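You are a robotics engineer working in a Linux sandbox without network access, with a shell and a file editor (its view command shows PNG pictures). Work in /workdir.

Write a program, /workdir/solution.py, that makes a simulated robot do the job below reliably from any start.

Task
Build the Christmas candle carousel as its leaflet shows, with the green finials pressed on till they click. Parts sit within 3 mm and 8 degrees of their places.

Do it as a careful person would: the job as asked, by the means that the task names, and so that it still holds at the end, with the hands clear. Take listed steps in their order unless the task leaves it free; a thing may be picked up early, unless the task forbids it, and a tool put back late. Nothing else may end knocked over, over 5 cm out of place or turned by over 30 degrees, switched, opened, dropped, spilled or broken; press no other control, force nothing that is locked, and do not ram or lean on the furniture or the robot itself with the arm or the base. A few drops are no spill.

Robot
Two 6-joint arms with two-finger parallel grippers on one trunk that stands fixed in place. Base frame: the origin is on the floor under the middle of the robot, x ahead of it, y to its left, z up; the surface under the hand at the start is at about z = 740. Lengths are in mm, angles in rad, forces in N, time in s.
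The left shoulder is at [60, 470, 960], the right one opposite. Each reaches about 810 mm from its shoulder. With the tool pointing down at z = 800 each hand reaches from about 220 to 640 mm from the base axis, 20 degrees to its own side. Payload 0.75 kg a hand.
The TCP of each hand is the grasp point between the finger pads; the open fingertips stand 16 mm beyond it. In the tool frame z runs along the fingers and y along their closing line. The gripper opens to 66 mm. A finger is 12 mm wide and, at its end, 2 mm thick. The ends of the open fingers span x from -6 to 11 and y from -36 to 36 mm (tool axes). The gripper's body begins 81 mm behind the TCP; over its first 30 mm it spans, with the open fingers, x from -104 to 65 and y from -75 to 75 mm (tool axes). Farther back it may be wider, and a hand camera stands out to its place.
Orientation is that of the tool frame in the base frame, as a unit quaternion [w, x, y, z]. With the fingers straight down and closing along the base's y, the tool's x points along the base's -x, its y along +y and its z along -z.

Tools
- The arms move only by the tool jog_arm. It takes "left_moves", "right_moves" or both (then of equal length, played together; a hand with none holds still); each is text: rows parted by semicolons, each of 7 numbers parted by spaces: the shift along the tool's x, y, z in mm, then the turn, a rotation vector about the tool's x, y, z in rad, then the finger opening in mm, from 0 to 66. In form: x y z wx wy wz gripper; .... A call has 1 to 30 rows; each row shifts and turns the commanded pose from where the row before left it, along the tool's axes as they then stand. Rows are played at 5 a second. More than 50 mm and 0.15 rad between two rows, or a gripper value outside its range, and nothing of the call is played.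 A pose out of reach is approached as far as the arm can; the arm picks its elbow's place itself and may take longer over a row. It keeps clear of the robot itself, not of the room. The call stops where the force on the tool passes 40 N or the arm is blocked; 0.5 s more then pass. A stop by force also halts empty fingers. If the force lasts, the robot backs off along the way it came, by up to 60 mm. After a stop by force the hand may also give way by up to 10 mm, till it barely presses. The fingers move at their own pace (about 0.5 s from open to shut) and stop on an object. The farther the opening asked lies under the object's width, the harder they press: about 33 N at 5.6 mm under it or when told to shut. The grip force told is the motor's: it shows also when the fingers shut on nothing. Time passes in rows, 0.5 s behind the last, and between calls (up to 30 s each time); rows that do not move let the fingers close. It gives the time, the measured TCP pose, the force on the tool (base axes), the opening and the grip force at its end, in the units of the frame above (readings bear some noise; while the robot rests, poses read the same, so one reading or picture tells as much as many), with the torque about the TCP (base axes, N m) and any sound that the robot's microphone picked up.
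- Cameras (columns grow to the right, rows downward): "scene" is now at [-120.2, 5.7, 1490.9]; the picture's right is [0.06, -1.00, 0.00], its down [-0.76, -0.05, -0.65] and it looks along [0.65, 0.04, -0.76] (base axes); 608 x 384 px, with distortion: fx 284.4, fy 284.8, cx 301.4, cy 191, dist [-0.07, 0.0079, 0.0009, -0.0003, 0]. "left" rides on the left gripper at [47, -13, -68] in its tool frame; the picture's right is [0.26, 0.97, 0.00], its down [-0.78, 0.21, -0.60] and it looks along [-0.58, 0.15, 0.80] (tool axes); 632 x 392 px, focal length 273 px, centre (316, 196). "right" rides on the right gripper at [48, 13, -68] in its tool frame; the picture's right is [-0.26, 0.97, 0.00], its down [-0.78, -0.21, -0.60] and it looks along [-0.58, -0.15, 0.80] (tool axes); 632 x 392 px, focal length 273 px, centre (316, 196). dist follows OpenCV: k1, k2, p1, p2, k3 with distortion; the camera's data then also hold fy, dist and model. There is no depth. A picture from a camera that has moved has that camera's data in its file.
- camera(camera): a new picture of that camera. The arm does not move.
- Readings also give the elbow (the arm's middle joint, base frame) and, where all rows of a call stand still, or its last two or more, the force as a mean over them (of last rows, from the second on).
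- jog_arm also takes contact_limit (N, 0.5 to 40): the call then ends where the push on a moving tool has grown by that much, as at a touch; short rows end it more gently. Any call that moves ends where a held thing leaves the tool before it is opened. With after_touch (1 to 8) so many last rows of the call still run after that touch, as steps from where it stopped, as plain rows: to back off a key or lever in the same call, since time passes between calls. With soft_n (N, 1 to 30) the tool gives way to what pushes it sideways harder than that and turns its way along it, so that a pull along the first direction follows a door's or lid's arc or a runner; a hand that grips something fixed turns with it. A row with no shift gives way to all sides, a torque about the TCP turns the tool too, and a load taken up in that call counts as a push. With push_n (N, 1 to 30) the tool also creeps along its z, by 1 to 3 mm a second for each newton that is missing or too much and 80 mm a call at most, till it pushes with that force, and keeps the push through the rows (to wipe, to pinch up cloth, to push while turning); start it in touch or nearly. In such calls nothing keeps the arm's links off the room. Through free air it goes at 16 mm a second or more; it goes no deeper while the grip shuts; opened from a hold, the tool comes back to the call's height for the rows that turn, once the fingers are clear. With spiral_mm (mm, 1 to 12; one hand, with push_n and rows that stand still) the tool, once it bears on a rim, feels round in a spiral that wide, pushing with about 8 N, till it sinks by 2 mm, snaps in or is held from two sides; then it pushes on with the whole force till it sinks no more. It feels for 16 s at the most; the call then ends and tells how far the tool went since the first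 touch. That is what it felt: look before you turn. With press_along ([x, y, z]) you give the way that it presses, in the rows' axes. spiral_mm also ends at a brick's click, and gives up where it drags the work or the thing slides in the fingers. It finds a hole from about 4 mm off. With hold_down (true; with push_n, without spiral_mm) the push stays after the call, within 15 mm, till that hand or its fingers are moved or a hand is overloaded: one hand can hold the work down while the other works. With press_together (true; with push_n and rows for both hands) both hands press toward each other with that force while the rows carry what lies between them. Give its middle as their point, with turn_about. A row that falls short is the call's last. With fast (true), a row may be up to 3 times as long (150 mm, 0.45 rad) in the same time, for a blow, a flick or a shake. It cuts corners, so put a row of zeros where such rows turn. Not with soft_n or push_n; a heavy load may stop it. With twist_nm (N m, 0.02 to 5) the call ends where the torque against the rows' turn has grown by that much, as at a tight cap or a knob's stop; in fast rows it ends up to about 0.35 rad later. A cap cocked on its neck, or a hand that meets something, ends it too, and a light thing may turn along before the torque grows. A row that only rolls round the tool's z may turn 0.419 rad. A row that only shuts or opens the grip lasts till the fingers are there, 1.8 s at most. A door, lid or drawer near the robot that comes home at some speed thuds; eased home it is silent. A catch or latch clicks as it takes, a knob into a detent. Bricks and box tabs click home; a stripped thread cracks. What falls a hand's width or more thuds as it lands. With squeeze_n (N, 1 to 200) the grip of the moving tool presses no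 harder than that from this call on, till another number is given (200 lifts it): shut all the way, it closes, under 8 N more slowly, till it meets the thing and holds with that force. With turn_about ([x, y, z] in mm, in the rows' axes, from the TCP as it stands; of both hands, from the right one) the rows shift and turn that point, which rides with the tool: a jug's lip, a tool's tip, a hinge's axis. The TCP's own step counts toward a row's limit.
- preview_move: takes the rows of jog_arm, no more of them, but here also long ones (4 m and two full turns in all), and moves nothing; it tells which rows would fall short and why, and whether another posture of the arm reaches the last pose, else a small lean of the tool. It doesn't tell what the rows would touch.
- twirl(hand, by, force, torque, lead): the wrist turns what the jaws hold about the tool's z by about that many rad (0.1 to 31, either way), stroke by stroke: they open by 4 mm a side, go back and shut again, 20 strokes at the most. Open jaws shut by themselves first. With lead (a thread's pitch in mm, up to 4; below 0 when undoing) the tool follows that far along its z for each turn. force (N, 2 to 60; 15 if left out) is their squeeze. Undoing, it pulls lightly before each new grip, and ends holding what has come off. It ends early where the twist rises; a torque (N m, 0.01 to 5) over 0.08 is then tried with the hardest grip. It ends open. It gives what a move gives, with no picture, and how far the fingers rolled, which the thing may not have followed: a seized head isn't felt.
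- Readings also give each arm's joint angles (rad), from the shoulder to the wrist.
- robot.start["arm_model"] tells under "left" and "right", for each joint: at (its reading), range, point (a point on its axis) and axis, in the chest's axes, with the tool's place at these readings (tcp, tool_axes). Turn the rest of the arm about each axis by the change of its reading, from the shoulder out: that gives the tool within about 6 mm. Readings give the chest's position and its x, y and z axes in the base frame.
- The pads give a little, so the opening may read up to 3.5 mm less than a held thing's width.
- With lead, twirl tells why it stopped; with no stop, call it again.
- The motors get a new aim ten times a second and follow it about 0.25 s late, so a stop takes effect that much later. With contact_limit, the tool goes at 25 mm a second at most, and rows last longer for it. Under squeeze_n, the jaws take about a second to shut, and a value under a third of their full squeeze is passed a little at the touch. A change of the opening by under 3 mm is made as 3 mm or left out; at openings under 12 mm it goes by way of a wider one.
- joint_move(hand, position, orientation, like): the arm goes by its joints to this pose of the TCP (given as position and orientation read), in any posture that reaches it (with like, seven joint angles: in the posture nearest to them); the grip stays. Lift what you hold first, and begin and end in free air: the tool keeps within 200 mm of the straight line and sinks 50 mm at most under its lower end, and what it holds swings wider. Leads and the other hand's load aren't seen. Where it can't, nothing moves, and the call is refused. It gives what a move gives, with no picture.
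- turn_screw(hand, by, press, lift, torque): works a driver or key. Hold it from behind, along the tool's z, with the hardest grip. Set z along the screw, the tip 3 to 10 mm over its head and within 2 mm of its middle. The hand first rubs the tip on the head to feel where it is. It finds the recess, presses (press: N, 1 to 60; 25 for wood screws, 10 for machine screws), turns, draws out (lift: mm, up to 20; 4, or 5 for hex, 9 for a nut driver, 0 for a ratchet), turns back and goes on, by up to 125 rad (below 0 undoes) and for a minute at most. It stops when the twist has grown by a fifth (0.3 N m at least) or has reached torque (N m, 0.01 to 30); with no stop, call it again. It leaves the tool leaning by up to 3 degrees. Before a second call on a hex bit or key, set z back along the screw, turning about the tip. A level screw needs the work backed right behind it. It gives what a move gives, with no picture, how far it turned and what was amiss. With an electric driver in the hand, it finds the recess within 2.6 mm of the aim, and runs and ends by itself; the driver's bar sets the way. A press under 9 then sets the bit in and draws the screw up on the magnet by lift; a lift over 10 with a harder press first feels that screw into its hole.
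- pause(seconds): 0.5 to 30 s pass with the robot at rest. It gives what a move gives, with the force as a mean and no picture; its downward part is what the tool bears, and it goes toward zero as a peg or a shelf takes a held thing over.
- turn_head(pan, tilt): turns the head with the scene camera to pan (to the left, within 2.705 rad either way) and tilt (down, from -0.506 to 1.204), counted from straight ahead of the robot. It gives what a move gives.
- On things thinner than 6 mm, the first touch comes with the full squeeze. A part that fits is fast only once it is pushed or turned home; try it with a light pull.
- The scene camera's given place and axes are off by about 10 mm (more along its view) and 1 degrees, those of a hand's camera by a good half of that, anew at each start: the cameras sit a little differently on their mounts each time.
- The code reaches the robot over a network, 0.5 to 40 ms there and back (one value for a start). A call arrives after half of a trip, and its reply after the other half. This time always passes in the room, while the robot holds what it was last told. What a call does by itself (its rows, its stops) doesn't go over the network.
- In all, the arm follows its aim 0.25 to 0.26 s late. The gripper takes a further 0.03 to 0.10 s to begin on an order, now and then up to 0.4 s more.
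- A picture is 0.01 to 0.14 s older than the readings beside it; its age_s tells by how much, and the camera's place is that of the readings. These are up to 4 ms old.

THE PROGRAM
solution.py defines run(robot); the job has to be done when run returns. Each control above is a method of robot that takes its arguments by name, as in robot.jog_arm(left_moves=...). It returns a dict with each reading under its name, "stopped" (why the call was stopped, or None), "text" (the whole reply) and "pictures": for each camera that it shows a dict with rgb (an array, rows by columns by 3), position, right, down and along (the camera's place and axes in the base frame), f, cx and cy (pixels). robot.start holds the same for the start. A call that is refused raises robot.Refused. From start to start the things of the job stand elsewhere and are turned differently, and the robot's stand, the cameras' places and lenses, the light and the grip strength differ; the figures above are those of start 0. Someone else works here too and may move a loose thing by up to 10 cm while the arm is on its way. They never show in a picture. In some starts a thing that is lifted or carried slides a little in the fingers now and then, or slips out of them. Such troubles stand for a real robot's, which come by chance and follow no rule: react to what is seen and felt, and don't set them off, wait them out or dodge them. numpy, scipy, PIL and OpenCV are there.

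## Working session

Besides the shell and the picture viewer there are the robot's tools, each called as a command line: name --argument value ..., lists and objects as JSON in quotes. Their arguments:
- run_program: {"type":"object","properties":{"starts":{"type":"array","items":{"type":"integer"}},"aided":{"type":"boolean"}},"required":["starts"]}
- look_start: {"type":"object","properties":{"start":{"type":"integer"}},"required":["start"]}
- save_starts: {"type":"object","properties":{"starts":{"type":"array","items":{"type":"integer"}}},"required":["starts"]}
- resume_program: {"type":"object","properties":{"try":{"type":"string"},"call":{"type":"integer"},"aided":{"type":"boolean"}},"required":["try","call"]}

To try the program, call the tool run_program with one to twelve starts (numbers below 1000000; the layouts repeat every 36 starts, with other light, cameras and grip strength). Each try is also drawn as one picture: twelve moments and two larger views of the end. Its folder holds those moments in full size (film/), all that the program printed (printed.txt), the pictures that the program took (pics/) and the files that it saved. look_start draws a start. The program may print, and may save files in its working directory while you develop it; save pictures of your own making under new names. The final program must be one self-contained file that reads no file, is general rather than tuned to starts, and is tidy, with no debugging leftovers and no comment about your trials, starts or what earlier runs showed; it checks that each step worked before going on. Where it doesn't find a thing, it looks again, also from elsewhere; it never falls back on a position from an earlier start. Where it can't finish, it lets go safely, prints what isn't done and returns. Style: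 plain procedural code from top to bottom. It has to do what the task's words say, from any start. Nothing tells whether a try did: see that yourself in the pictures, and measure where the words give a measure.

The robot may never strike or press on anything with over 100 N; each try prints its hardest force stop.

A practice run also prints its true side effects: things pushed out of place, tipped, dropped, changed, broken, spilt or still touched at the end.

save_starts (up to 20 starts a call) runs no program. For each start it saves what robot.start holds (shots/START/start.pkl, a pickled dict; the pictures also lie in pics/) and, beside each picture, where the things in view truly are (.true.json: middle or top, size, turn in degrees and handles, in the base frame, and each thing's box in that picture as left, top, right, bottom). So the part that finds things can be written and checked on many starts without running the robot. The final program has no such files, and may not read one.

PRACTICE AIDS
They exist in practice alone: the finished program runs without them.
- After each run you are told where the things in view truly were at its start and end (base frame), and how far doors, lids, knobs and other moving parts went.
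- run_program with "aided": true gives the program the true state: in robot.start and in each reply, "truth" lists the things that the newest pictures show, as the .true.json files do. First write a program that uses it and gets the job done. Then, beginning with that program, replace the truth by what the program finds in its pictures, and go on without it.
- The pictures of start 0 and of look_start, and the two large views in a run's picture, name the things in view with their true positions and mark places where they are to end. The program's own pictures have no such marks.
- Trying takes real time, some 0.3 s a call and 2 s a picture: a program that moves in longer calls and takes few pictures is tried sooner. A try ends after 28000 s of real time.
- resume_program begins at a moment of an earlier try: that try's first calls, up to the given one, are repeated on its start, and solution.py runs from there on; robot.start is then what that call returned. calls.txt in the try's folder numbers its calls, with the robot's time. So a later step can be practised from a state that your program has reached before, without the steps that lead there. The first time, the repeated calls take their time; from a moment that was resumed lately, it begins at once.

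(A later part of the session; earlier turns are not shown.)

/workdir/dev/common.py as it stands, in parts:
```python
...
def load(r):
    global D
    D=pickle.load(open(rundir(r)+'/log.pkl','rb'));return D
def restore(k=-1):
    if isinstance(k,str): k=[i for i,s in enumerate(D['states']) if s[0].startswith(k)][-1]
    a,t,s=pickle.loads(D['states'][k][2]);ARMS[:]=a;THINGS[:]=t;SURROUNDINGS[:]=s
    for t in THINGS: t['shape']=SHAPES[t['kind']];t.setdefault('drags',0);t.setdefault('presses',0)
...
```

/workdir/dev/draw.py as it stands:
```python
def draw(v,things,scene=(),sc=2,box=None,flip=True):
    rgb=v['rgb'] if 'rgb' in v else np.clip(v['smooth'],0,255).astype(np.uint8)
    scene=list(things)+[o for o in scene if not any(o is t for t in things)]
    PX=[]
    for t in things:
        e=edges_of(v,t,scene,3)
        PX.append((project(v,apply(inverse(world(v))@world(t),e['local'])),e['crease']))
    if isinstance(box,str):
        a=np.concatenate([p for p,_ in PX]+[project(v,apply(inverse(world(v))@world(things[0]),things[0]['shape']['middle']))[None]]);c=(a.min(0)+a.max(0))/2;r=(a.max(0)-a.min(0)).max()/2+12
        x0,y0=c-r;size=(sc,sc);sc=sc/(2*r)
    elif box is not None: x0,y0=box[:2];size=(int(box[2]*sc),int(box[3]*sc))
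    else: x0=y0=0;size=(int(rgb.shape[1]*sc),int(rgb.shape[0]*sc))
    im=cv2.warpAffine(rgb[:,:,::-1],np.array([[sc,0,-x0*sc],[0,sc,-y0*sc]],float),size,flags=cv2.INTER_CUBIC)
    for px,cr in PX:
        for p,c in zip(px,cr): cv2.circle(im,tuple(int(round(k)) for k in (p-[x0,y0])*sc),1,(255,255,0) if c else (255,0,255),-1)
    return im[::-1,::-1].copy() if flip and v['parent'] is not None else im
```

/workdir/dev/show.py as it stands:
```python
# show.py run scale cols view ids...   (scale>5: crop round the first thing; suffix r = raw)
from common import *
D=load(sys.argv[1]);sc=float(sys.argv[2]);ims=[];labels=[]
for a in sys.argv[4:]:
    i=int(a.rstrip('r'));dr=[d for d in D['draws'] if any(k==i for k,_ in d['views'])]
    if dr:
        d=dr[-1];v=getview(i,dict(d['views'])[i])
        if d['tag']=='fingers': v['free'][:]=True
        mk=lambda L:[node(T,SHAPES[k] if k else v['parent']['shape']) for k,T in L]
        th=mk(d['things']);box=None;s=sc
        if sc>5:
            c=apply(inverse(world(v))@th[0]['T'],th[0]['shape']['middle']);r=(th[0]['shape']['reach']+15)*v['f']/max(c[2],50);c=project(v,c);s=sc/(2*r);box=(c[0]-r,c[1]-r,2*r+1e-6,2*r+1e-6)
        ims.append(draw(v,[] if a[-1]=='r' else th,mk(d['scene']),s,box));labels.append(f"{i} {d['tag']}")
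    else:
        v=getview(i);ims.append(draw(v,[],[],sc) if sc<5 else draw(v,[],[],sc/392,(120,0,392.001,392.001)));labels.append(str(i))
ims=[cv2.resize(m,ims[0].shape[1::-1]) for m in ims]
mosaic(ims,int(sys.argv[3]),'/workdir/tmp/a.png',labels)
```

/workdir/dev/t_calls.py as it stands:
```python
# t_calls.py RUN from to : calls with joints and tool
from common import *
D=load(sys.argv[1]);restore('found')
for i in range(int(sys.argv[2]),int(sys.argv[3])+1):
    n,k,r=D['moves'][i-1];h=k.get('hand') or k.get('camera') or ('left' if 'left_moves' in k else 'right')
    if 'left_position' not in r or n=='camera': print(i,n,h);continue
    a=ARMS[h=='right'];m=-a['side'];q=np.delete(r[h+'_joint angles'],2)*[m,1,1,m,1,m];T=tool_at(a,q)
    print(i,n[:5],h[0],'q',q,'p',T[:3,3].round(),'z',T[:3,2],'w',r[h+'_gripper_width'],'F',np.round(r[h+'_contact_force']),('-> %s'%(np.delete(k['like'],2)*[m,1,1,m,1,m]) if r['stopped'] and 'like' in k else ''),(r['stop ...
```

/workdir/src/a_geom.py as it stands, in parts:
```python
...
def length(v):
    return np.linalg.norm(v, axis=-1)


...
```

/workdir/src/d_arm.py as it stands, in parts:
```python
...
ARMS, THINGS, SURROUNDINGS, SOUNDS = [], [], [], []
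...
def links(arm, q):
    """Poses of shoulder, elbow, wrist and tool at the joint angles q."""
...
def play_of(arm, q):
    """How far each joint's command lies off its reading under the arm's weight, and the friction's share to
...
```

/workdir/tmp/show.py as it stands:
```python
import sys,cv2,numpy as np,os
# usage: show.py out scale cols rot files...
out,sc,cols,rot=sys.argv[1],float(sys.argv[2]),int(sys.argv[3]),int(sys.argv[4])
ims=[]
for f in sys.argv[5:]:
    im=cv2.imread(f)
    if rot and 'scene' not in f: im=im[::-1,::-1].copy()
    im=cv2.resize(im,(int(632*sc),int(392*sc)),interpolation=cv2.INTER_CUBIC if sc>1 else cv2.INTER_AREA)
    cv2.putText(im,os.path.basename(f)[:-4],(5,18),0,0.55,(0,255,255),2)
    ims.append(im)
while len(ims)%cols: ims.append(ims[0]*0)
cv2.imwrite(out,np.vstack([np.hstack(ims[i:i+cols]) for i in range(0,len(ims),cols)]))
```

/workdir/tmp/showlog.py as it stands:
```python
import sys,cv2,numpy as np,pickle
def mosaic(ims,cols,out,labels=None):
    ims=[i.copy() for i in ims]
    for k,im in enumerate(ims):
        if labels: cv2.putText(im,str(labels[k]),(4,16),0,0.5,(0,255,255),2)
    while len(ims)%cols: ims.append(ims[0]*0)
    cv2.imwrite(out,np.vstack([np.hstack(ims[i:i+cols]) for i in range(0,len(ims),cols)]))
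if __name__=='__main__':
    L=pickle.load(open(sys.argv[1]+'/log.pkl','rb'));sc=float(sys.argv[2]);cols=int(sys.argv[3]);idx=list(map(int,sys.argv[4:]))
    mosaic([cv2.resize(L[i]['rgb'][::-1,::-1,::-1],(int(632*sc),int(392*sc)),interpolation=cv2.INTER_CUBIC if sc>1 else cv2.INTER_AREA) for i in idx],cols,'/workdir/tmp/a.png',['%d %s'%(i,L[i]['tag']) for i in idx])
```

```bash
cd /workdir/dev; python3 t_calls.py 25_110 693 703 | cut -c1-150; echo; python3 t_calls.py 25_105 824 836 | grep -v camera| cut -c1-150; ../lg 25_105 "c8[12][0-9] " | grep "hold\|measure\|gripped" | head -6;  echo; python3 t_calls.py 25_100 672 677 | cut -c1-180;  python3 show.py 25_110 315 4 205 206 211 214; cp ../tmp/a.png ../tmp/b.png; python3 show.py 25_105 315 4 242 243 244 245;  python3 -c "
import cv2,numpy as np
cv2.imwrite('../tmp/a.png',np.vstack([cv2.imread('../tmp/b.png'),cv2.imread('../tmp/a.png')]))"; cd ..; for s in 100 101 102 103 104 105 106 107 108 109 110; do ./lg 25_$s | grep -A1 "HEARD snap" | grep " press " | awk '{printf "%s ", $4}'; echo -n "| "; done
```

```text
693 jog_a l q [-0.15  0.74  1.48  0.17  0.94  1.05] p [538. 424. 760.] z [-0.01  0.13 -0.99] w 15.8 F [ 0. -0.  5.]   
694 jog_a l q [-0.15  0.69  1.47  0.16  1.    1.07] p [537. 424. 788.] z [-0.01  0.13 -0.99] w 15.8 F [-3.  1. -7.]   
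695 joint l q [-0.15  0.54  1.51  0.16  1.    1.07] p [546. 422. 852.] z [ 0.1   0.12 -0.99] w 15.8 F [18. -4. -2.]   
696 joint l q [-0.6   0.83  0.79 -0.08  1.46 -2.38] p [520. 133. 906.] z [-0.01 -0.11 -0.99] w 15.8 F [ 24. -13.   2.]   
697 joint r q [ 0.6   0.74  0.96  0.81  1.03 -1.19] p [506. -12. 967.] z [-0.01  0.74 -0.67] w 3.4 F [-17. -13.  -1.]   
698 jog_a r q [ 0.6   0.74  0.95  0.81  1.02 -1.2 ] p [507. -11. 969.] z [-0.    0.75 -0.67] w 66.0 F [-10.  -8.   0.]   
699 camera left
700 camera right
701 jog_a l q [-0.6   0.78  0.87 -0.08  1.36 -2.37] p [523. 130. 906.] z [ 0.03 -0.14 -0.99] w 15.8 F [ 22. -13.   5.]   
702 jog_a l q [-0.61  0.78  0.88 -0.09  1.35 -2.37] p [521. 127. 904.] z [ 0.03 -0.15 -0.99] w 32.9 F [ 21. -14.   2.]   thud
703 jog_a l q [-0.6   0.75  0.79 -0.09  1.47 -2.38] p [519. 132. 949.] z [ 0.03 -0.15 -0.99] w 32.9 F [ 3. -3. -6.]   

824 joint l q [-1.08  0.51  1.49  0.83  1.06  1.4 ] p [418.  85. 921.] z [ 0.69  0.16 -0.7 ] w 15.5 F [-7. 12.  1.]   
825 joint r q [ 0.81  0.26  1.8   0.79  0.49 -1.21] p [382. -46. 960.] z [ 0.19  0.71 -0.68] w 66.1 F [ -9. -10.   1.]   
826 jog_a r q [ 0.81  0.26  1.8   0.79  0.49 -1.21] p [383. -46. 960.] z [ 0.19  0.71 -0.68] w 66.1 F [-10.  -9.   2.]   
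829 jog_a l q [-1.04  0.55  1.44  0.72  1.05  1.49] p [422.  81. 904.] z [ 0.62  0.16 -0.77] w 15.3 F [-8. 10.  6.]   
832 jog_a l q [-1.03  0.57  1.4   0.67  1.06  1.55] p [424.  79. 899.] z [ 0.59  0.16 -0.79] w 15.3 F [-1. -2. 13.]   
835 jog_a l q [-1.03  0.59  1.36  0.65  1.1   1.59] p [426.  78. 899.] z [ 0.58  0.18 -0.8 ] w 15.3 F [-4.  4. 11.]   pop, pop
[c817 v239] gripped 15.80 16.60 [-2.42 -0.9 15.2]
[c828 v241] measure finial 3 0.78 base 0.87 shift [-1.45 1.95 8.17 -0. -0.1 -0.] off [-1.69 4.89 36.45 -0.02 -0.11 0.] F [-6.2 11.6 1.]
[c831 v243] measure finial 0 0.80 base 0.89 shift [0.48 -0.6 0.36 -0.02 -0.03 0.] off [0.26 0.65 20.07 -0.03 -0.06 -0.] F [-7.5 10.1 5.8]
[c834 v245] measure finial 0 0.85 base 0.86 shift [0.02 -0.14 -0.12 -0.02 0. 0.] off [0.07 0.87 13.34 -0.04 -0.03 0.] F [-1. -1.6 13.]
[c837 v247] measure finial 0 0.80 base 0.86 shift [0.16 -0.25 0.36 -0.01 -0.02 -0.] off [-0.13 -0.44 13.22 -0.02 -0.04 0.] F [-3.8 3.7 10.8]
[c840 v249] measure finial 0 0.74 base 0.85 shift [0.14 -0.14 -0.07 -0. -0.01 -0.] off [-0.54 -1.62 12.86 -0.02 -0.04 -0.] F [-5.1 5.1 10.7]

672 jog_a r q [ 1.29  0.84  1.23 -1.16  1.67  2.1 ] p [368. -64. 915.] z [ 0.82 -0.5  -0.27] w 5.0 F [-2. -5. 18.]   
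673 jog_a r q [ 1.29  0.84  1.23 -1.17  1.67  2.1 ] p [368. -64. 915.] z [ 0.82 -0.5  -0.26] w 5.3 F [-2. -9. 20.]   
674 jog_a r q [ 1.29  0.84  1.22 -1.17  1.67  2.09] p [369. -64. 915.] z [ 0.82 -0.5  -0.26] w 5.3 F [ -4. -11.  26.]   
675 jog_a r q [ 1.29  0.84  1.22 -1.16  1.67  2.09] p [369. -64. 913.] z [ 0.82 -0.5  -0.27] w 6.2 F [-2. -9. 28.]   snap
676 jog_a r q [ 1.29  0.81  1.22 -1.16  1.67  2.08] p [369. -64. 926.] z [ 0.82 -0.5  -0.28] w 3.1 F [-2. -5. -1.]  stopped in row 4 (right hand): the held  
677 joint r q [-0.01 -0.75  2.    0.    1.6  -0.01] p [ 240. -475. 1123.] z [ 0.29 -0.02 -0.96] w 3.1 F [5. 3. 7.]   
12 21 18 21 | 30 9 15 6 | 18 12 27 24 | 18 12 9 9 | 15 18 9 24 | 9 30 | 9 9 6 12 | 9 15 12 6 | 15 12 | 30 24 24 9 | 15 18 12 | 
```

View /workdir/tmp/a.png

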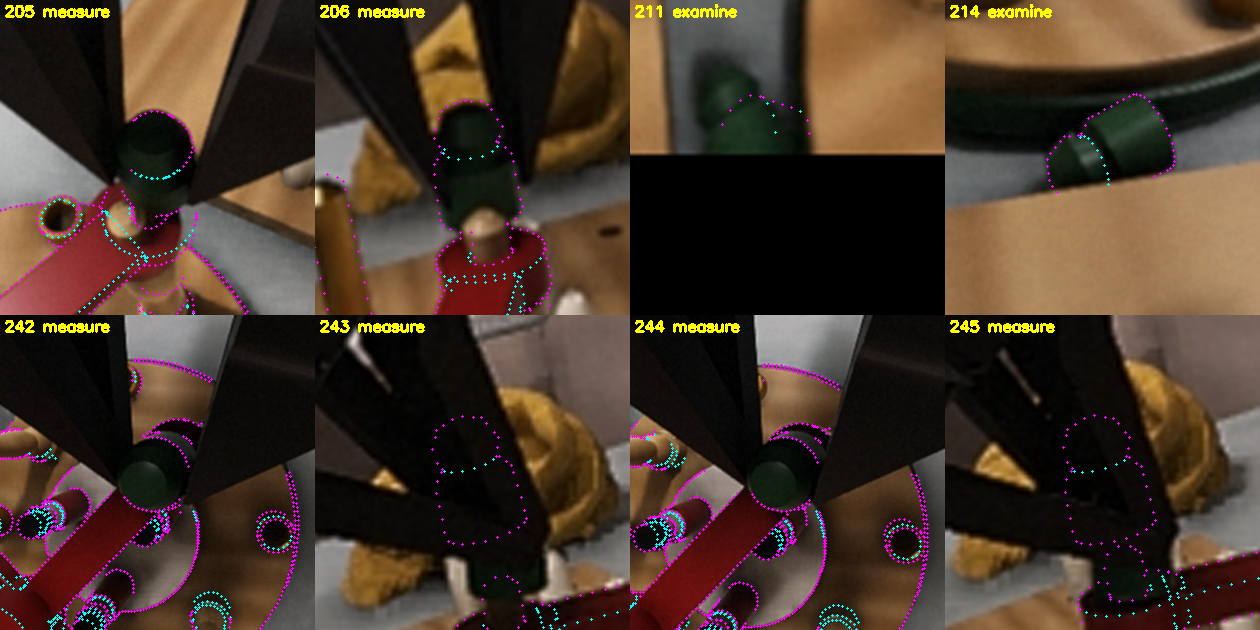

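```bash
cd /workdir/dev; cat > t_jm.py <<'EOF'
from common import *
import common
rows=[]
for s in range(100,112):
    D=load('25_%d'%s);restore('found');last=None
    for i,(n,k,r) in enumerate(D['moves']):
        if n=='joint_move' and last and not r['stopped']:
            a=ARMS[k['hand']=='right'];m=-a['side'];M=[m,1,1,m,1,m];h=k['hand']
            q0=np.delete(last[h+'_joint angles'],2)*M;c=np.delete(k['like'],2)*M;q1=np.delete(r[h+'_joint angles'],2)*M
            sag,fr=play_of(a,q1);goal=c-sag-np.sign(c-sag-q0)*fr
            e=(links(a,q1)[3]-links(a,goal)[3])[:3,3]
            rows.append((s,i+1,*e,*(q1-goal)*1e3,*(goal-q0)[:3],*goal[1:3],r['time']-last['time']))
        if 'left_joint angles' in r: last=r
R=np.array(rows);np.set_printoptions(precision=1)
print(np.percentile(R[:,2:11],[0.1,1,10,50,90,99,99.9],axis=0))
print(R[np.argsort(-length(R[:,2:5]))[:14]]);print(R[(R[:,0]==110)&(R[:,1]==696)])
EOF
python3 t_jm.py; cd ..; cat runs/025_*/log.txt | awk '/gripped/{f=1} /measure/&&f{print; f=0}' | sed 's/.*measure \([a-z]*\).* off \[ *\([^]]*\)\].*/\1 \2/' | awk '{print $4, $1, $2, $3}' | sort -n | awk 'NR<14' | paste - - - -
```

```text
[[ -3.5 -19.1  -5.5 -46.9 -23.9 -16.4 -39.3 -12.3 -28.5]
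 [ -2.7  -2.7  -3.2  -7.   -7.4 -11.2 -16.2  -9.  -14.3]
 [ -1.7  -1.5  -2.1  -2.4  -4.2  -6.3  -4.9  -5.   -6.1]
 [ -0.2   0.   -0.1   0.   -0.9   1.7  -0.   -0.2   0. ]
 [  1.2   1.5   1.9   2.3   2.3   9.9   4.8   5.    6.1]
 [  2.5   2.5   3.3   7.    4.9  15.3  12.8  10.3  17.3]
 [ 13.9   3.   13.   23.3  17.3  20.5  27.2  12.7  38.6]]
[[102.  686.    0.8  -0.5 -26.3  -0.3  46.4  -2.6   3.9  -1.1  -0.6   0.3   0.2  -0.4   0.8   1.2   3. ]
 [107.  825.   13.9 -19.9   1.7 -48.9  -5.    2.4 -31.5 -10.5   8.    1.4   0.2  -0.1   0.2   1.9   2.4]
 [107.  789.   14.  -19.5   2.2 -48.9  -5.    0.4 -29.5  -8.5   5.    1.4   0.2  -0.1   0.2   1.9   2.3]
 [107.  813.   14.1 -19.1   2.6 -46.9  -3.1  -4.6 -32.6  -1.5   5.    1.4   0.2  -0.1   0.2   1.9   2.3]
 [107.  777.   13.9 -19.2   2.2 -46.9  -5.    0.4 -32.6  -8.5  14.    1.4   0.2  -0.1   0.2   1.9   2.3]
 [107.  765.   13.8 -19.1   2.2 -46.9  -5.    0.4 -31.5  -8.5   8.    1.4   0.2  -0.1   0.2   1.9   2.3]
 [110.  400.   -4.6  -4.5  22.7   0.7 -42.3  14.7  -3.6  -7.2   4.9  -0.5  -0.2   0.    0.6   0.9   2.9]
 [107.  801.   13.5 -18.9   1.4 -46.9  -3.    0.4 -29.5  -8.5   8.    1.4   0.2  -0.1   0.2   1.9   2.3]
 [110.  696.    0.4   2.4 -21.8   4.   46.3 -15.8  -0.7  12.2   5.2  -0.5   0.2  -0.7   0.8   0.8   3.2]
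 [105.  684.    3.1   0.7  18.3  -1.4 -23.5  -3.8   4.1  -2.6   4.    0.    0.    0.    1.    0.9   0.8]
 [109.  258.   -1.2   3.7  17.7   2.3 -42.5  15.5  -2.7  -7.7   7.1  -0.9  -0.3   0.6   0.6   1.2   4.7]
 [107.  751.    5.5  -6.3  12.8 -13.4 -33.1   2.2 -18.   10.6  -3.    0.    0.2  -0.    0.4   1.9   1. ]
 [110.  744.   -3.8   2.4  -9.    1.7  18.    4.5  -0.6   6.8   2.2   0.1   0.3  -0.9   0.6   1.3   2.3]
 [108.  688.   -2.7   0.8   9.1  -0.7 -19.4   4.3   2.9   0.5  -1.    0.7  -0.1   0.1   0.8   0.8   3.3]]
[[110.  696.    0.4   2.4 -21.8   4.   46.3 -15.8  -0.7  12.2   5.2  -0.5   0.2  -0.7   0.8   0.8   3.2]]
-6.07 finial -26.95 -0.91	-5.66 finial -26.39 -5.89	-5.11 finial -29.73 0.04	-4.89 finial -25.17 -0.46
-3.22 singer -28.86 -6.64	-2.9 finial -27.56 1.85	-2.88 finial -26.94 -0.12	-2.45 finial -24.12 -2.43
-1.68 singer -25.51 -2.95	-1.39 singer -28.35 0.76	-1.38 singer -29.1 7.51	6.94 finial 1.34 -5.64
22.41 candle 0.18 0.87			
```

```bash
cd /workdir && wc -l src/*.py && cat src/a_geom.py src/b_shapes.py src/c_vision.py
```

```text
  109 src/a_geom.py
   94 src/b_shapes.py
  269 src/c_vision.py
   88 src/d_arm.py
   89 src/e_clear.py
  174 src/f_move.py
   86 src/g_look.py
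  301 src/h_find.py
  139 src/i_calibrate.py
  230 src/j_plan.py
  208 src/k_skills.py
  190 src/z_main.py
 1977 total
"""Builds the candle carousel in the leaflet's order: platform, singers, pillars, cross, finials, candles, rotor.

All things are found by laying their known shapes on the edges in the pictures. The arms are calibrated against the
carousel's base. One hand sets a part while the other hand's camera watches, so that part and seat are seen from two
sides. Lengths are in mm, angles in rad, poses are 4 by 4 matrices.
"""
from itertools import combinations

import cv2
import numpy as np
from scipy.optimize import least_squares
from scipy.spatial import ConvexHull
from scipy.spatial.transform import Rotation


class Trouble(Exception):
    """A step did not work."""


# ---------------------------------------------------------------- poses

def length(v):
    return np.linalg.norm(v, axis=-1)


def unit(v):
    return np.asarray(v, float) / np.maximum(length(v), 1e-12)[..., None]


def wrap(a, period=2 * np.pi):
    return (a + period / 2) % period - period / 2


def angle(a, b):
    return np.arccos(np.clip((unit(a) * unit(b)).sum(-1), -1, 1))


def shift(position):
    position = np.asarray(position, float)
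    T = np.tile(np.eye(4), position.shape[:-1] + (1, 1))
    T[..., :3, 3] = position
    return T


def rise(height):
    return shift(np.multiply.outer(height, [0, 0, 1]))


def hinge(axis, a):
    i, j = (axis + 1) % 3, (axis + 2) % 3
    T = np.tile(np.eye(4), np.shape(a) + (1, 1))
    T[..., i, i] = T[..., j, j] = np.cos(a)
    T[..., j, i], T[..., i, j] = np.sin(a), -np.sin(a)
    return T


def rx(a):
    return hinge(0, a)


def ry(a):
    return hinge(1, a)


def rz(a):
    return hinge(2, a)


def twist(x):
    """The pose that a shift and a rotation vector make."""
    T = shift(x[:3])
    T[:3, :3] = cv2.Rodrigues(np.array(x[3:], float))[0]
    return T


def inverse(T):
    return np.linalg.inv(T)


def between(A, B):
    """Shift and rotation vector, in the axes of A, that lead from pose A to pose B."""
    D = inverse(A) @ B
    return np.concatenate([D[..., :3, 3], Rotation.from_matrix(D[..., :3, :3]).as_rotvec()], -1)


def apply(T, points):
    points = np.asarray(points, float)
    return points @ np.swapaxes(T[..., :3, :3], -1, -2) + (T[..., None, :3, 3] if points.ndim > 1 else T[..., :3, 3])


def heading(v):
    return np.arctan2(v[..., 1], v[..., 0])


def lean(T):
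    return np.arccos(np.clip(T[..., 2, 2], -1, 1))


def grid(*values):
    """All combinations of the values, one in a row."""
    return np.stack(np.meshgrid(*values, indexing='ij'), -1).reshape(-1, len(values)).astype(float)


def around(count, period=2 * np.pi):
    return np.arange(count) * period / count


def ring(radius, count, first=0.0):
    return radius * np.c_[np.cos(first + around(count)), np.sin(first + around(count))]
# ---------------------------------------------------------------- shapes of the things

UNKNOWN, WOOD, YELLOW, RED, GREEN, PALE, BLACK = range(7)
TABLE_TOP, BOARD = 740.0, 18.0


def make_shape(lathes=(), blocks=(), bulk=()):
    """A shape of upright turned pieces and eight-cornered blocks. A piece is (x, y, profile); its profile runs
    upward on the outside in rows (radius, height), with a colour where a new one begins. The bulk is what the hands
    keep clear of: upright rounded boxes (x, y, half length, half width, radius, bottom, top)."""
    cones, rims, lines, solids = [], [], [], []
    corners = [(x + s * (a + r), y + s * (b + r), z) for x, y, a, b, r, *ends in bulk for s, z in zip((-1, 1), ends)]
    for x, y, profile in lathes:
        paint, last = UNKNOWN, None
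        for low, high in zip(profile, profile[1:]):
            (r0, z0), (r1, z1) = low[:2], high[:2]
            paint = low[2] if len(low) > 2 else paint
            facing = unit([z1 - z0, r0 - r1])
            cones.append((x, y, r0, z0, r1, z1 if abs(z1 - z0) > 0.02 else z0 + 0.02, paint))
            if last is not None:
                rims.append((x, y, r0, z0, *last, *facing, len(low) > 2 or last @ facing < 0.6))
            last = facing
            corners += [(x - r1, y - r1, z1), (x + r1, y + r1, z1)]
    for points, paint in blocks:
        lines += [np.r_[points[i], points[i + step]] for i in range(8) for step in (1, 2, 4) if not i & step]
        corners += list(points)
        solids.append((ConvexHull(points).equations, paint))
    low, high = np.min(corners, 0), np.max(corners, 0)
    return dict(cones=np.reshape(cones, (-1, 7)), rims=np.reshape(rims, (-1, 9)), lines=np.reshape(lines, (-1, 6)),
                blocks=solids, bulk=np.reshape(bulk, (-1, 7)), middle=(low + high) / 2, reach=length(high - low) / 2)


def posts(places, radius, bottom, top):
    return [(x, y, 0, 0, radius, bottom, top) for x, y in places]


def slab(half_x, half_y, bottom, top, colour=None):
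    """A box; one without a colour is only a space to keep out of."""
    blocks = [] if colour is None else [(grid((-half_x, half_x), (-half_y, half_y), (bottom, top)), colour)]
    return make_shape(blocks=blocks, bulk=[(0, 0, half_x, half_y, 0, bottom, top)])


def turned(profile, stages, lathes=(), blocks=(), bulk=()):
    """A shape round one turned piece, whose bulk is given in stages (radius, bottom, top)."""
    return make_shape([(0, 0, profile), *lathes], blocks, [(0, 0, 0, 0, *stage) for stage in stages] + list(bulk))


def collars(places, outer, inner, top, colour):
    return [(x, y, [(0, 18.3, colour), (outer, 18.3), (outer, top), (inner, top), (inner, 18.3)]) for x, y in places]


SOCKETS, CUPS, PEGS = ring(73.5, 4, np.pi / 4), ring(89, 4), ring(31, 3)
BLADE = np.array([(r, s * half, z) for r, half in ((12, 3.2), (74, 15)) for s in (-1, 1) for z in (-0.6, 0.6)])

SHAPES = dict(
    base=turned([(0, 0, GREEN), (103.6, 0), (104.6, 2), (104.6, 9.5), (101.7, 10.5, WOOD), (101.7, 17.3), (100.7, 18.3),
                 (0, 18.3)], [(104.6, 0, 10.5), (101.7, 10.5, 18.3), (13.8, 18, 31)],
                collars([(0, 0)], 13.75, 4.2, 31.1, YELLOW) + collars(SOCKETS, 11.4, 5.25, 31.1, WOOD)
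                + collars(CUPS, 10.2, 8.25, 31.5, YELLOW),
                bulk=posts(SOCKETS, 11.4, 18, 31) + posts(CUPS, 10.2, 18, 31.5)),
    rack=slab(107, 107, 0, BOARD, WOOD),
    board=slab(149.5, 139, 0, BOARD, WOOD),
    leaflet=make_shape(blocks=[(grid((0, 1), (-215, 215), (0, 304)), PALE)], bulk=[(25, 0, 25, 215, 10, 0, 314)]),
    platform=turned([(0, -18, YELLOW), (2, -18), (3.5, -16.5), (3.5, -5.9, PALE), (46, -5.9), (46, 0), (6.85, 0, WOOD),
                     (6.85, 77), (5.85, 78), (2.75, 78, YELLOW), (2.75, 150), (1.75, 151), (0, 151)],
                    [(46, -6, 0), (7, 0, 78), (3, 78, 151)],
                    [(x, y, [(0, 0, WOOD), (2.75, 0), (2.75, 8.4), (1.75, 9.4), (0, 9.4)]) for x, y in PEGS],
                    bulk=posts(PEGS, 3, 0, 9.4)),
    singer=turned([(0, 0, RED), (9.5, 0), (8.6, 26), (6.5, 28.8, PALE), (7.6, 29.2), (7.6, 32), (4.6, 32.6, WOOD),
                   (6.3, 35.2), (6.3, 37.7), (5, 41.3, BLACK), (7.4, 41.3), (7.4, 42.8), (5.3, 42.8), (5.8, 50),
                   (0, 50)], [(9.5, 0, 28), (7.6, 28, 50)]),
    pillar=turned([(0, 0, WOOD), (3, 0), (4.5, 1.5), (4.5, 11), (9.1, 11), (9.1, 18.3), (6.3, 23.5), (7.95, 32),
                   (7.7, 39), (6, 56), (5.9, 67.4), (8.3, 73.8), (8.5, 99.3), (7, 103.5), (9, 108), (9, 111.5),
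                   (3.9, 111.5), (3.9, 127.5), (2.4, 129), (0, 129)], [(4.5, 0, 11), (9, 11, 111.5), (4, 111.5, 129)]),
    cross=turned([(0, 0, RED), (12.5, 0), (12.5, 21.7), (4, 21.7), (4, 0)], [(12.5, 0, 22)],
                 [(x, y, [(0, 0, RED), (11, 0), (11, 7.5), (4.5, 7.5), (4.5, 0)]) for x, y in ring(73.5, 4)],
                 [(apply(rz(a), grid((8, 66), (-7, 7), (0, 7))), RED) for a in around(4)],
                 posts(ring(73.5, 4), 11, 0, 7.5) + [(0, 0, 70, 7, 0, 0, 7), (0, 0, 7, 70, 0, 0, 7)]),
    finial=turned([(0, 0, GREEN), (8.5, 0), (8.1, 11), (5.6, 14), (7, 17.5), (4.9, 22), (0, 24)],
                  [(8.5, 0, 12), (7, 12, 24)]),
    candle=turned([(0, 0, PALE), (6, 0), (7, 1), (7, 63), (3.1, 70), (0, 70.5)], [(7, 0, 66), (4, 66, 73)]),
    rotor=turned([(0, 0, RED), (12.9, 0), (12.9, 14.9), (9, 17.2), (8.8, 31), (5.4, 34.7), (0, 37)],
                 [(75, 0, 14.5), (9, 14.5, 37)],
                 blocks=[(apply(rise(7.2) @ rz(a) @ rx(0.455), BLADE), WOOD) for a in around(8)]))

PAD_X, FINGERTIP = 2.5, 16.0


def finger_shape(width):
    """The two wedges of the fingers at this opening, in the tool's axes."""
    sections = (((4.8, 0, FINGERTIP), (20, 5.1, -30)), ((4.8, 1.65, FINGERTIP), (15.3, 24, -30)))
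    wedge = np.array([((PAD_X if z > 0 else 0.5) + s * half, width / 2 + y, z)
                      for s in (-1, 1) for face in sections for half, y, z in face])
    return make_shape(blocks=[(wedge * [1, side, 1], BLACK) for side in (-1, 1)])
# ---------------------------------------------------------------- fitting shapes to pictures

EDGE_NOISE = 1.3


def edge_signs():
    """For two colours: the rgb weights that grow from the first to the second, or zeros if none do."""
    signs = np.zeros((7, 7, 3), np.float32)
    for others, colour, sign in (([WOOD, YELLOW, GREEN, PALE, BLACK, UNKNOWN], RED, (1.5, -2.5, 0.5)),
                                 ([WOOD, YELLOW, PALE, UNKNOWN], GREEN, (-2.4, 2.0, -0.8)),
                                 ([PALE], WOOD, (1.5, 0.3, -2.0)), ([PALE], YELLOW, (1.0, 0.3, -2.2)),
                                 ([WOOD, PALE, UNKNOWN], BLACK, (-0.7, -0.7, -0.7))):
        signs[others, colour], signs[colour, others] = sign, np.negative(sign)
    return signs


EDGE_SIGN = edge_signs()


def node(T, shape=None, parent=None, **more):
    """A thing or a camera: its pose T counts from its parent's."""
    return dict(T=T, shape=shape, parent=parent, **more)


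def world(item):
    return item['T'] if item['parent'] is None else world(item['parent']) @ item['T']


def hang(item, parent, T):
    """Gives the item this parent and this pose in the room."""
    item.update(parent=parent, T=T if parent is None else inverse(world(parent)) @ T)


def among(item, items):
    return any(item is other for other in items)


def lineage(item):
    return [] if item is None else [item] + lineage(item['parent'])


def project(view, points):
    """Pixels of points given in the camera's axes."""
    return points[..., :2] / np.maximum(points[..., 2:], 1.0) * view['f'] + view['centre']


def sight(view, pixels):
    """Directions, in the camera's axes, in which pixels look."""
    flat = (np.asarray(pixels, float) - view['centre']) / view['f']
    return unit(np.concatenate([flat, np.ones(flat.shape[:-1] + (1,))], -1))


def lookup(image, pixels, outside=0):
    """Values of an image at a 2-d array of pixels."""
    return cv2.remap(image, pixels.astype(np.float32), None, cv2.INTER_LINEAR,
                     borderMode=cv2.BORDER_CONSTANT, borderValue=(outside,) * 4)


def cast(shape, eye, rays):
    """Distance and colour of what rays from the eye meet first, all in the shape's axes."""
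    depth = np.full(len(rays), np.inf)
    colour = np.full(len(rays), UNKNOWN)
    if len(shape['cones']):
        x, y, r0, z0, r1, z1, paint = shape['cones'].T
        middle = np.c_[x, y, (z0 + z1) / 2] - eye
        reach = np.maximum(r0, r1) ** 2 + (z1 - z0) ** 2 / 4
        i, j = np.nonzero((middle ** 2).sum(1) - (rays @ middle.T) ** 2 < reach)
        d, slope = rays[i], ((r1 - r0) / (z1 - z0))[j]
        ex, ey, er = eye[0] - x[j], eye[1] - y[j], r0[j] + slope * (eye[2] - z0[j])
        a = d[:, 0] ** 2 + d[:, 1] ** 2 - (slope * d[:, 2]) ** 2 + 1e-14
        b = ex * d[:, 0] + ey * d[:, 1] - er * slope * d[:, 2]
        square = b * b - a * (ex * ex + ey * ey - er * er)
        t = (np.sqrt(np.abs(square)) * [[-1], [1]] - b) / a
        share = (eye[2] + t * d[:, 2] - z0[j]) / (z1 - z0)[j]
        t = np.where((square > 0) & (share >= 0) & (share <= 1) & (t > 0), t, np.inf).min(0)
        order = np.argsort(-t)[np.isinf(t).sum():]
        depth[i[order]], colour[i[order]] = t[order], paint[j[order]]
    for planes, paint in shape['blocks']:
        rate = rays @ planes[:, :3].T + 1e-12
        t = -(planes[:, :3] @ eye + planes[:, 3]) / rate
        enter, leave = np.where(rate < 0, t, -np.inf).max(1), np.where(rate > 0, t, np.inf).min(1)
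        hit = (enter < leave) & (enter > 0) & (enter < depth)
        depth[hit], colour[hit] = enter[hit], paint
    return depth, colour


def cast_all(view, things, rays):
    """Distance, colour and number of the thing that each of a camera's rays meets first."""
    depth = np.full(len(rays), np.inf)
    colour, owner = np.full(len(rays), UNKNOWN), np.full(len(rays), -1)
    camera = world(view)
    for number, thing in enumerate(things):
        T = inverse(world(thing)) @ camera
        local = rays @ T[:3, :3].T
        middle = thing['shape']['middle'] - T[:3, 3]
        near = np.nonzero(middle @ middle - (local @ middle) ** 2 < thing['shape']['reach'] ** 2)[0]
        if len(near):
            t, paint = cast(thing['shape'], T[:3, 3], local[near])
            first = t < depth[near]
            depth[near[first]], colour[near[first]], owner[near[first]] = t[first], paint[first], number
    return depth, colour, owner


def spread(counts):
    """For runs of the given lengths: each member's run, and its place from 0 to 1 in that run."""
    run = np.repeat(np.arange(len(counts)), counts)
    return run, (np.arange(len(run)) - (np.cumsum(counts) - counts)[run] + 0.5) / counts[run]


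def outline(shape, eye, spacing):
    """Points and tangents on all lines of a shape that may show as edges from the eye."""
    lines = shape['lines']
    if len(shape['cones']):
        x, y, r0, z0, r1, z1 = shape['cones'].T[:6]
        cosine = (r0 + (r1 - r0) / (z1 - z0) * (eye[2] - z0)) / (np.hypot(eye[0] - x, eye[1] - y) + 1e-9)
        grazed = (np.abs(cosine) < 1) & (z1 > z0 + 0.1)
        for sign in (-1, 1):
            a = np.arctan2(eye[1] - y, eye[0] - x) + sign * np.arccos(np.clip(cosine, -1, 1))
            c, s = np.cos(a), np.sin(a)
            lines = np.r_[lines, np.c_[x + r0 * c, y + r0 * s, z0, x + r1 * c, y + r1 * s, z1][grazed]]
    span = lines[:, 3:] - lines[:, :3]
    run, share = spread(np.round(np.linalg.norm(span, axis=1) / spacing).astype(int))
    points, tangents = lines[run, :3] + span[run] * share[:, None], unit(span[run])
    run, share = spread(np.round(2 * np.pi * shape['rims'][:, 2] / spacing).astype(int))
    x, y, r, z, out0, up0, out1, up1, sharp = shape['rims'][run].T
    c, s = np.cos(2 * np.pi * share), np.sin(2 * np.pi * share)
    out, up = (eye[0] - x) * c + (eye[1] - y) * s - r, eye[2] - z
    front0, front1 = out0 * out + up0 * up > 0, out1 * out + up1 * up > 0
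    shows = np.where(sharp > 0, front0 | front1, front0 != front1)
    return (np.r_[points, np.c_[x + r * c, y + r * s, z][shows]],
            np.r_[tangents, np.c_[-s, c, 0 * c][shows]])


def edges_of(view, thing, scene, gap=3.0):
    """The edge points of a thing that a view should show, with the colours on both sides."""
    T = inverse(world(view)) @ world(thing)
    eye = inverse(T)[:3, 3]
    distance = max(np.linalg.norm(thing['shape']['middle'] - eye), 70)
    local, tangents = outline(thing['shape'], eye, gap * distance / view['f'])
    points = apply(T, local)
    pixels = project(view, points)
    keep = (points[:, 2] > 25) & in_sight(view, pixels)
    local, points, pixels = local[keep], points[keep], pixels[keep]
    normals = unit(project(view, points + tangents[keep] @ T[:3, :3].T * 0.05) - pixels)[:, ::-1] * [1, -1]
    depth, colour, owner = cast_all(view, scene, sight(view, np.r_[pixels - normals, pixels + normals]))
    distance = np.linalg.norm(points, axis=1)
    behind, colour = depth.reshape(2, -1) - distance, colour.reshape(2, -1)
    own = owner.reshape(2, -1) == [other is thing for other in scene].index(True)
    slack = 3 + distance / 60
    keep = (behind.min(0) > -slack) & (own & (np.abs(behind) < slack)).any(0)
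    crease = (colour[0] == colour[1]) & (behind.max(0) < slack)
    return dict(local=local[keep], normals=normals[keep], colours=colour.T[keep], crease=crease[keep])


def value_at(image, pixels):
    places = np.clip(pixels + 0.5, 0, np.array(image.shape[::-1]) - 1).astype(int)
    return image[places[..., 1], places[..., 0]]


def in_sight(view, pixels):
    return value_at(view['free'], pixels)


def edge_strength(change, colours):
    """How well colour changes across edges (edges by places by rgb) agree with the expected colours."""
    size = np.linalg.norm(change, axis=-1)
    expected = EDGE_SIGN[colours[:, 0], colours[:, 1]]
    signed = np.einsum('npc,nc->np', change, expected)
    return np.where(expected.any(1)[:, None], np.clip(signed, 0, size), size)


def find_edges(view, edges, pixels, reach):
    """How far along its normal each edge point's match lies, and how distinct it is."""
    steps = np.arange(-reach - 1, reach + 1.01, 0.5)
    places = pixels[:, None] + edges['normals'][:, None] * steps[:, None]
    profile = cv2.remap(view['smooth'], places.astype(np.float32), None, cv2.INTER_CUBIC)
    change = (profile[:, 2:] - profile[:, :-2]) / (profile.mean((1, 2), keepdims=True) + 25)
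    strength = edge_strength(change, edges['colours'])
    before, here, after = strength[:, :-2], strength[:, 1:-1], strength[:, 2:]
    steps = steps[2:-2]
    merit = np.where((here >= before) & (here > after), np.sqrt(here) * np.exp(-0.7 * (steps / reach) ** 2), 0)
    best = (np.arange(len(pixels)), merit.argmax(1))
    bend = np.minimum(before[best] - 2 * here[best] + after[best], -1e-9)
    offset = steps[best[1]] + np.clip(0.25 * (before[best] - after[best]) / bend, -0.25, 0.25)
    return offset, np.clip((here[best] - 0.03) / 0.12, 0, 1) * (merit[best] > 0)


def fit(views, things, free, scene=(), reaches=(6, 4, 3, 2, 2)):
    """Moves the free nodes, given as (node, spread of shift and turn in its own axes), till
    the edges of the things lie on those in the views. Notes in each thing which share of
    its edges was found, and returns the covariance of the free poses."""
    scene = list(things) + [other for other in scene if not among(other, things)]
    priors = [item['T'].copy() for item, _ in free]
    stiffness = np.zeros((6 * len(free),) * 2)
    for k, (_, sigma) in enumerate(free):
        sigma = np.asarray(sigma, float)
        stiffness[6 * k:6 * k + 6, 6 * k:6 * k + 6] = np.linalg.inv(sigma if sigma.ndim == 2 else np.diag(sigma ** 2))
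    normal = stiffness
    for reach in reaches:
        matches = []
        for view in views:
            for thing in things:
                edges = edges_of(view, thing, scene, 4.0 if reach > 3 else 2.5)
                if len(edges['local']):
                    pixels = project(view, apply(inverse(world(view)) @ world(thing), edges['local']))
                    offset, weight = find_edges(view, edges, pixels, reach)
                    matches.append((view, thing, edges, (pixels * edges['normals']).sum(1) + offset, weight))
        for softness in (0.6, 0.35, 0.25):
            for thing in things:
                thing.update(edge_count=0, edge_hits=0.0, share=0.0)
            normal = stiffness.copy()
            pull = -stiffness @ np.concatenate([between(prior, item['T']) for prior, (item, _) in zip(priors, free)])
            for view, thing, edges, found, weight in matches:
                to_camera = inverse(world(view))
                points = apply(to_camera @ world(thing), edges['local'])
                n = edges['normals']
                miss = found - (project(view, points) * n).sum(1)
                slope = np.c_[n, -(n * points[:, :2]).sum(1) / points[:, 2]] * view['f'] / points[:, 2:]
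                rows = np.zeros((len(n), len(pull)))
                for k, (item, _) in enumerate(free):
                    sign = among(item, lineage(thing)) - among(item, lineage(view))
                    if sign:
                        T = to_camera @ world(item)
                        rows[:, 6 * k:6 * k + 3] = sign * slope @ T[:3, :3]
                        rows[:, 6 * k + 3:6 * k + 6] = sign * np.cross(points - T[:3, 3], slope) @ T[:3, :3]
                worth = np.where(edges['crease'], 0.4, 1.0)
                trust = worth * weight / (1 + (miss / (softness * reach)) ** 2) / EDGE_NOISE ** 2
                normal += rows.T @ (rows * trust[:, None])
                pull += rows.T @ (trust * miss)
                thing['edge_count'] += worth.sum()
                thing['edge_hits'] += (worth * np.minimum(2 * weight, 1) * (np.abs(miss) < 1)).sum()
                thing['share'] = thing['edge_hits'] / thing['edge_count']
            step = np.linalg.solve(normal, pull)
            for k, (item, _) in enumerate(free):
                item['T'] = item['T'] @ twist(step[6 * k:6 * k + 6])
    return np.linalg.inv(normal)


def edge_scores(view, edges, pixels):
    """Mean distinctness of edges at other places (edges by places by 2)."""
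    n = edges['normals'].astype(np.float32)[:, None]
    change = lookup(view['across'], pixels) * n[..., :1] + lookup(view['downward'], pixels) * n[..., 1:]
    worth = np.where(edges['crease'], 0.4, 1.0)
    return worth @ np.minimum(edge_strength(change, edges['colours']) / 0.12, 1) / worth.sum()


def colour_bits(image):
    """For each pixel, one bit for every colour that it may be."""
    hue, strength, light = np.moveaxis(cv2.cvtColor(image + 2, cv2.COLOR_RGB2HSV), -1, 0)
    tinted = strength * light > 7
    masks = {RED: tinted & (np.abs(wrap(hue + 5, 360)) < 18) & (strength > 0.24),
             GREEN: tinted & (np.abs(hue - 127) < 51) & (strength > 0.18),
             BLACK: (light < 40) | (light < 85) & (strength < 0.35),
             YELLOW: (np.abs(hue - 42) < 11) & (strength > 0.62),
             WOOD: tinted & (np.abs(hue - 33) < 18) & (strength > 0.21),
             PALE: (strength < 0.4) & (light > 35)}
    return sum(mask.astype(np.uint8) << colour for colour, mask in masks.items())


def make_view(rgb, f, centre, T, parent=None):
    """A picture with its camera, prepared for the search for edges."""
    image = rgb.astype(np.float32)
    smooth, soft = cv2.GaussianBlur(image, (0, 0), 0.7), cv2.GaussianBlur(image, (0, 0), 1.2)
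    level = cv2.GaussianBlur(image.mean(2), (0, 0), 3)[..., None] + 25
    free = np.zeros(rgb.shape[:2], bool)
    free[4:-4, 4:-4] = True
    return node(T, None, parent, f=f, centre=np.array(centre, float), free=free, smooth=smooth,
                colours=colour_bits(smooth), across=cv2.Sobel(soft, cv2.CV_32F, 1, 0) / 8 / level,
                downward=cv2.Sobel(soft, cv2.CV_32F, 0, 1) / 8 / level)
```

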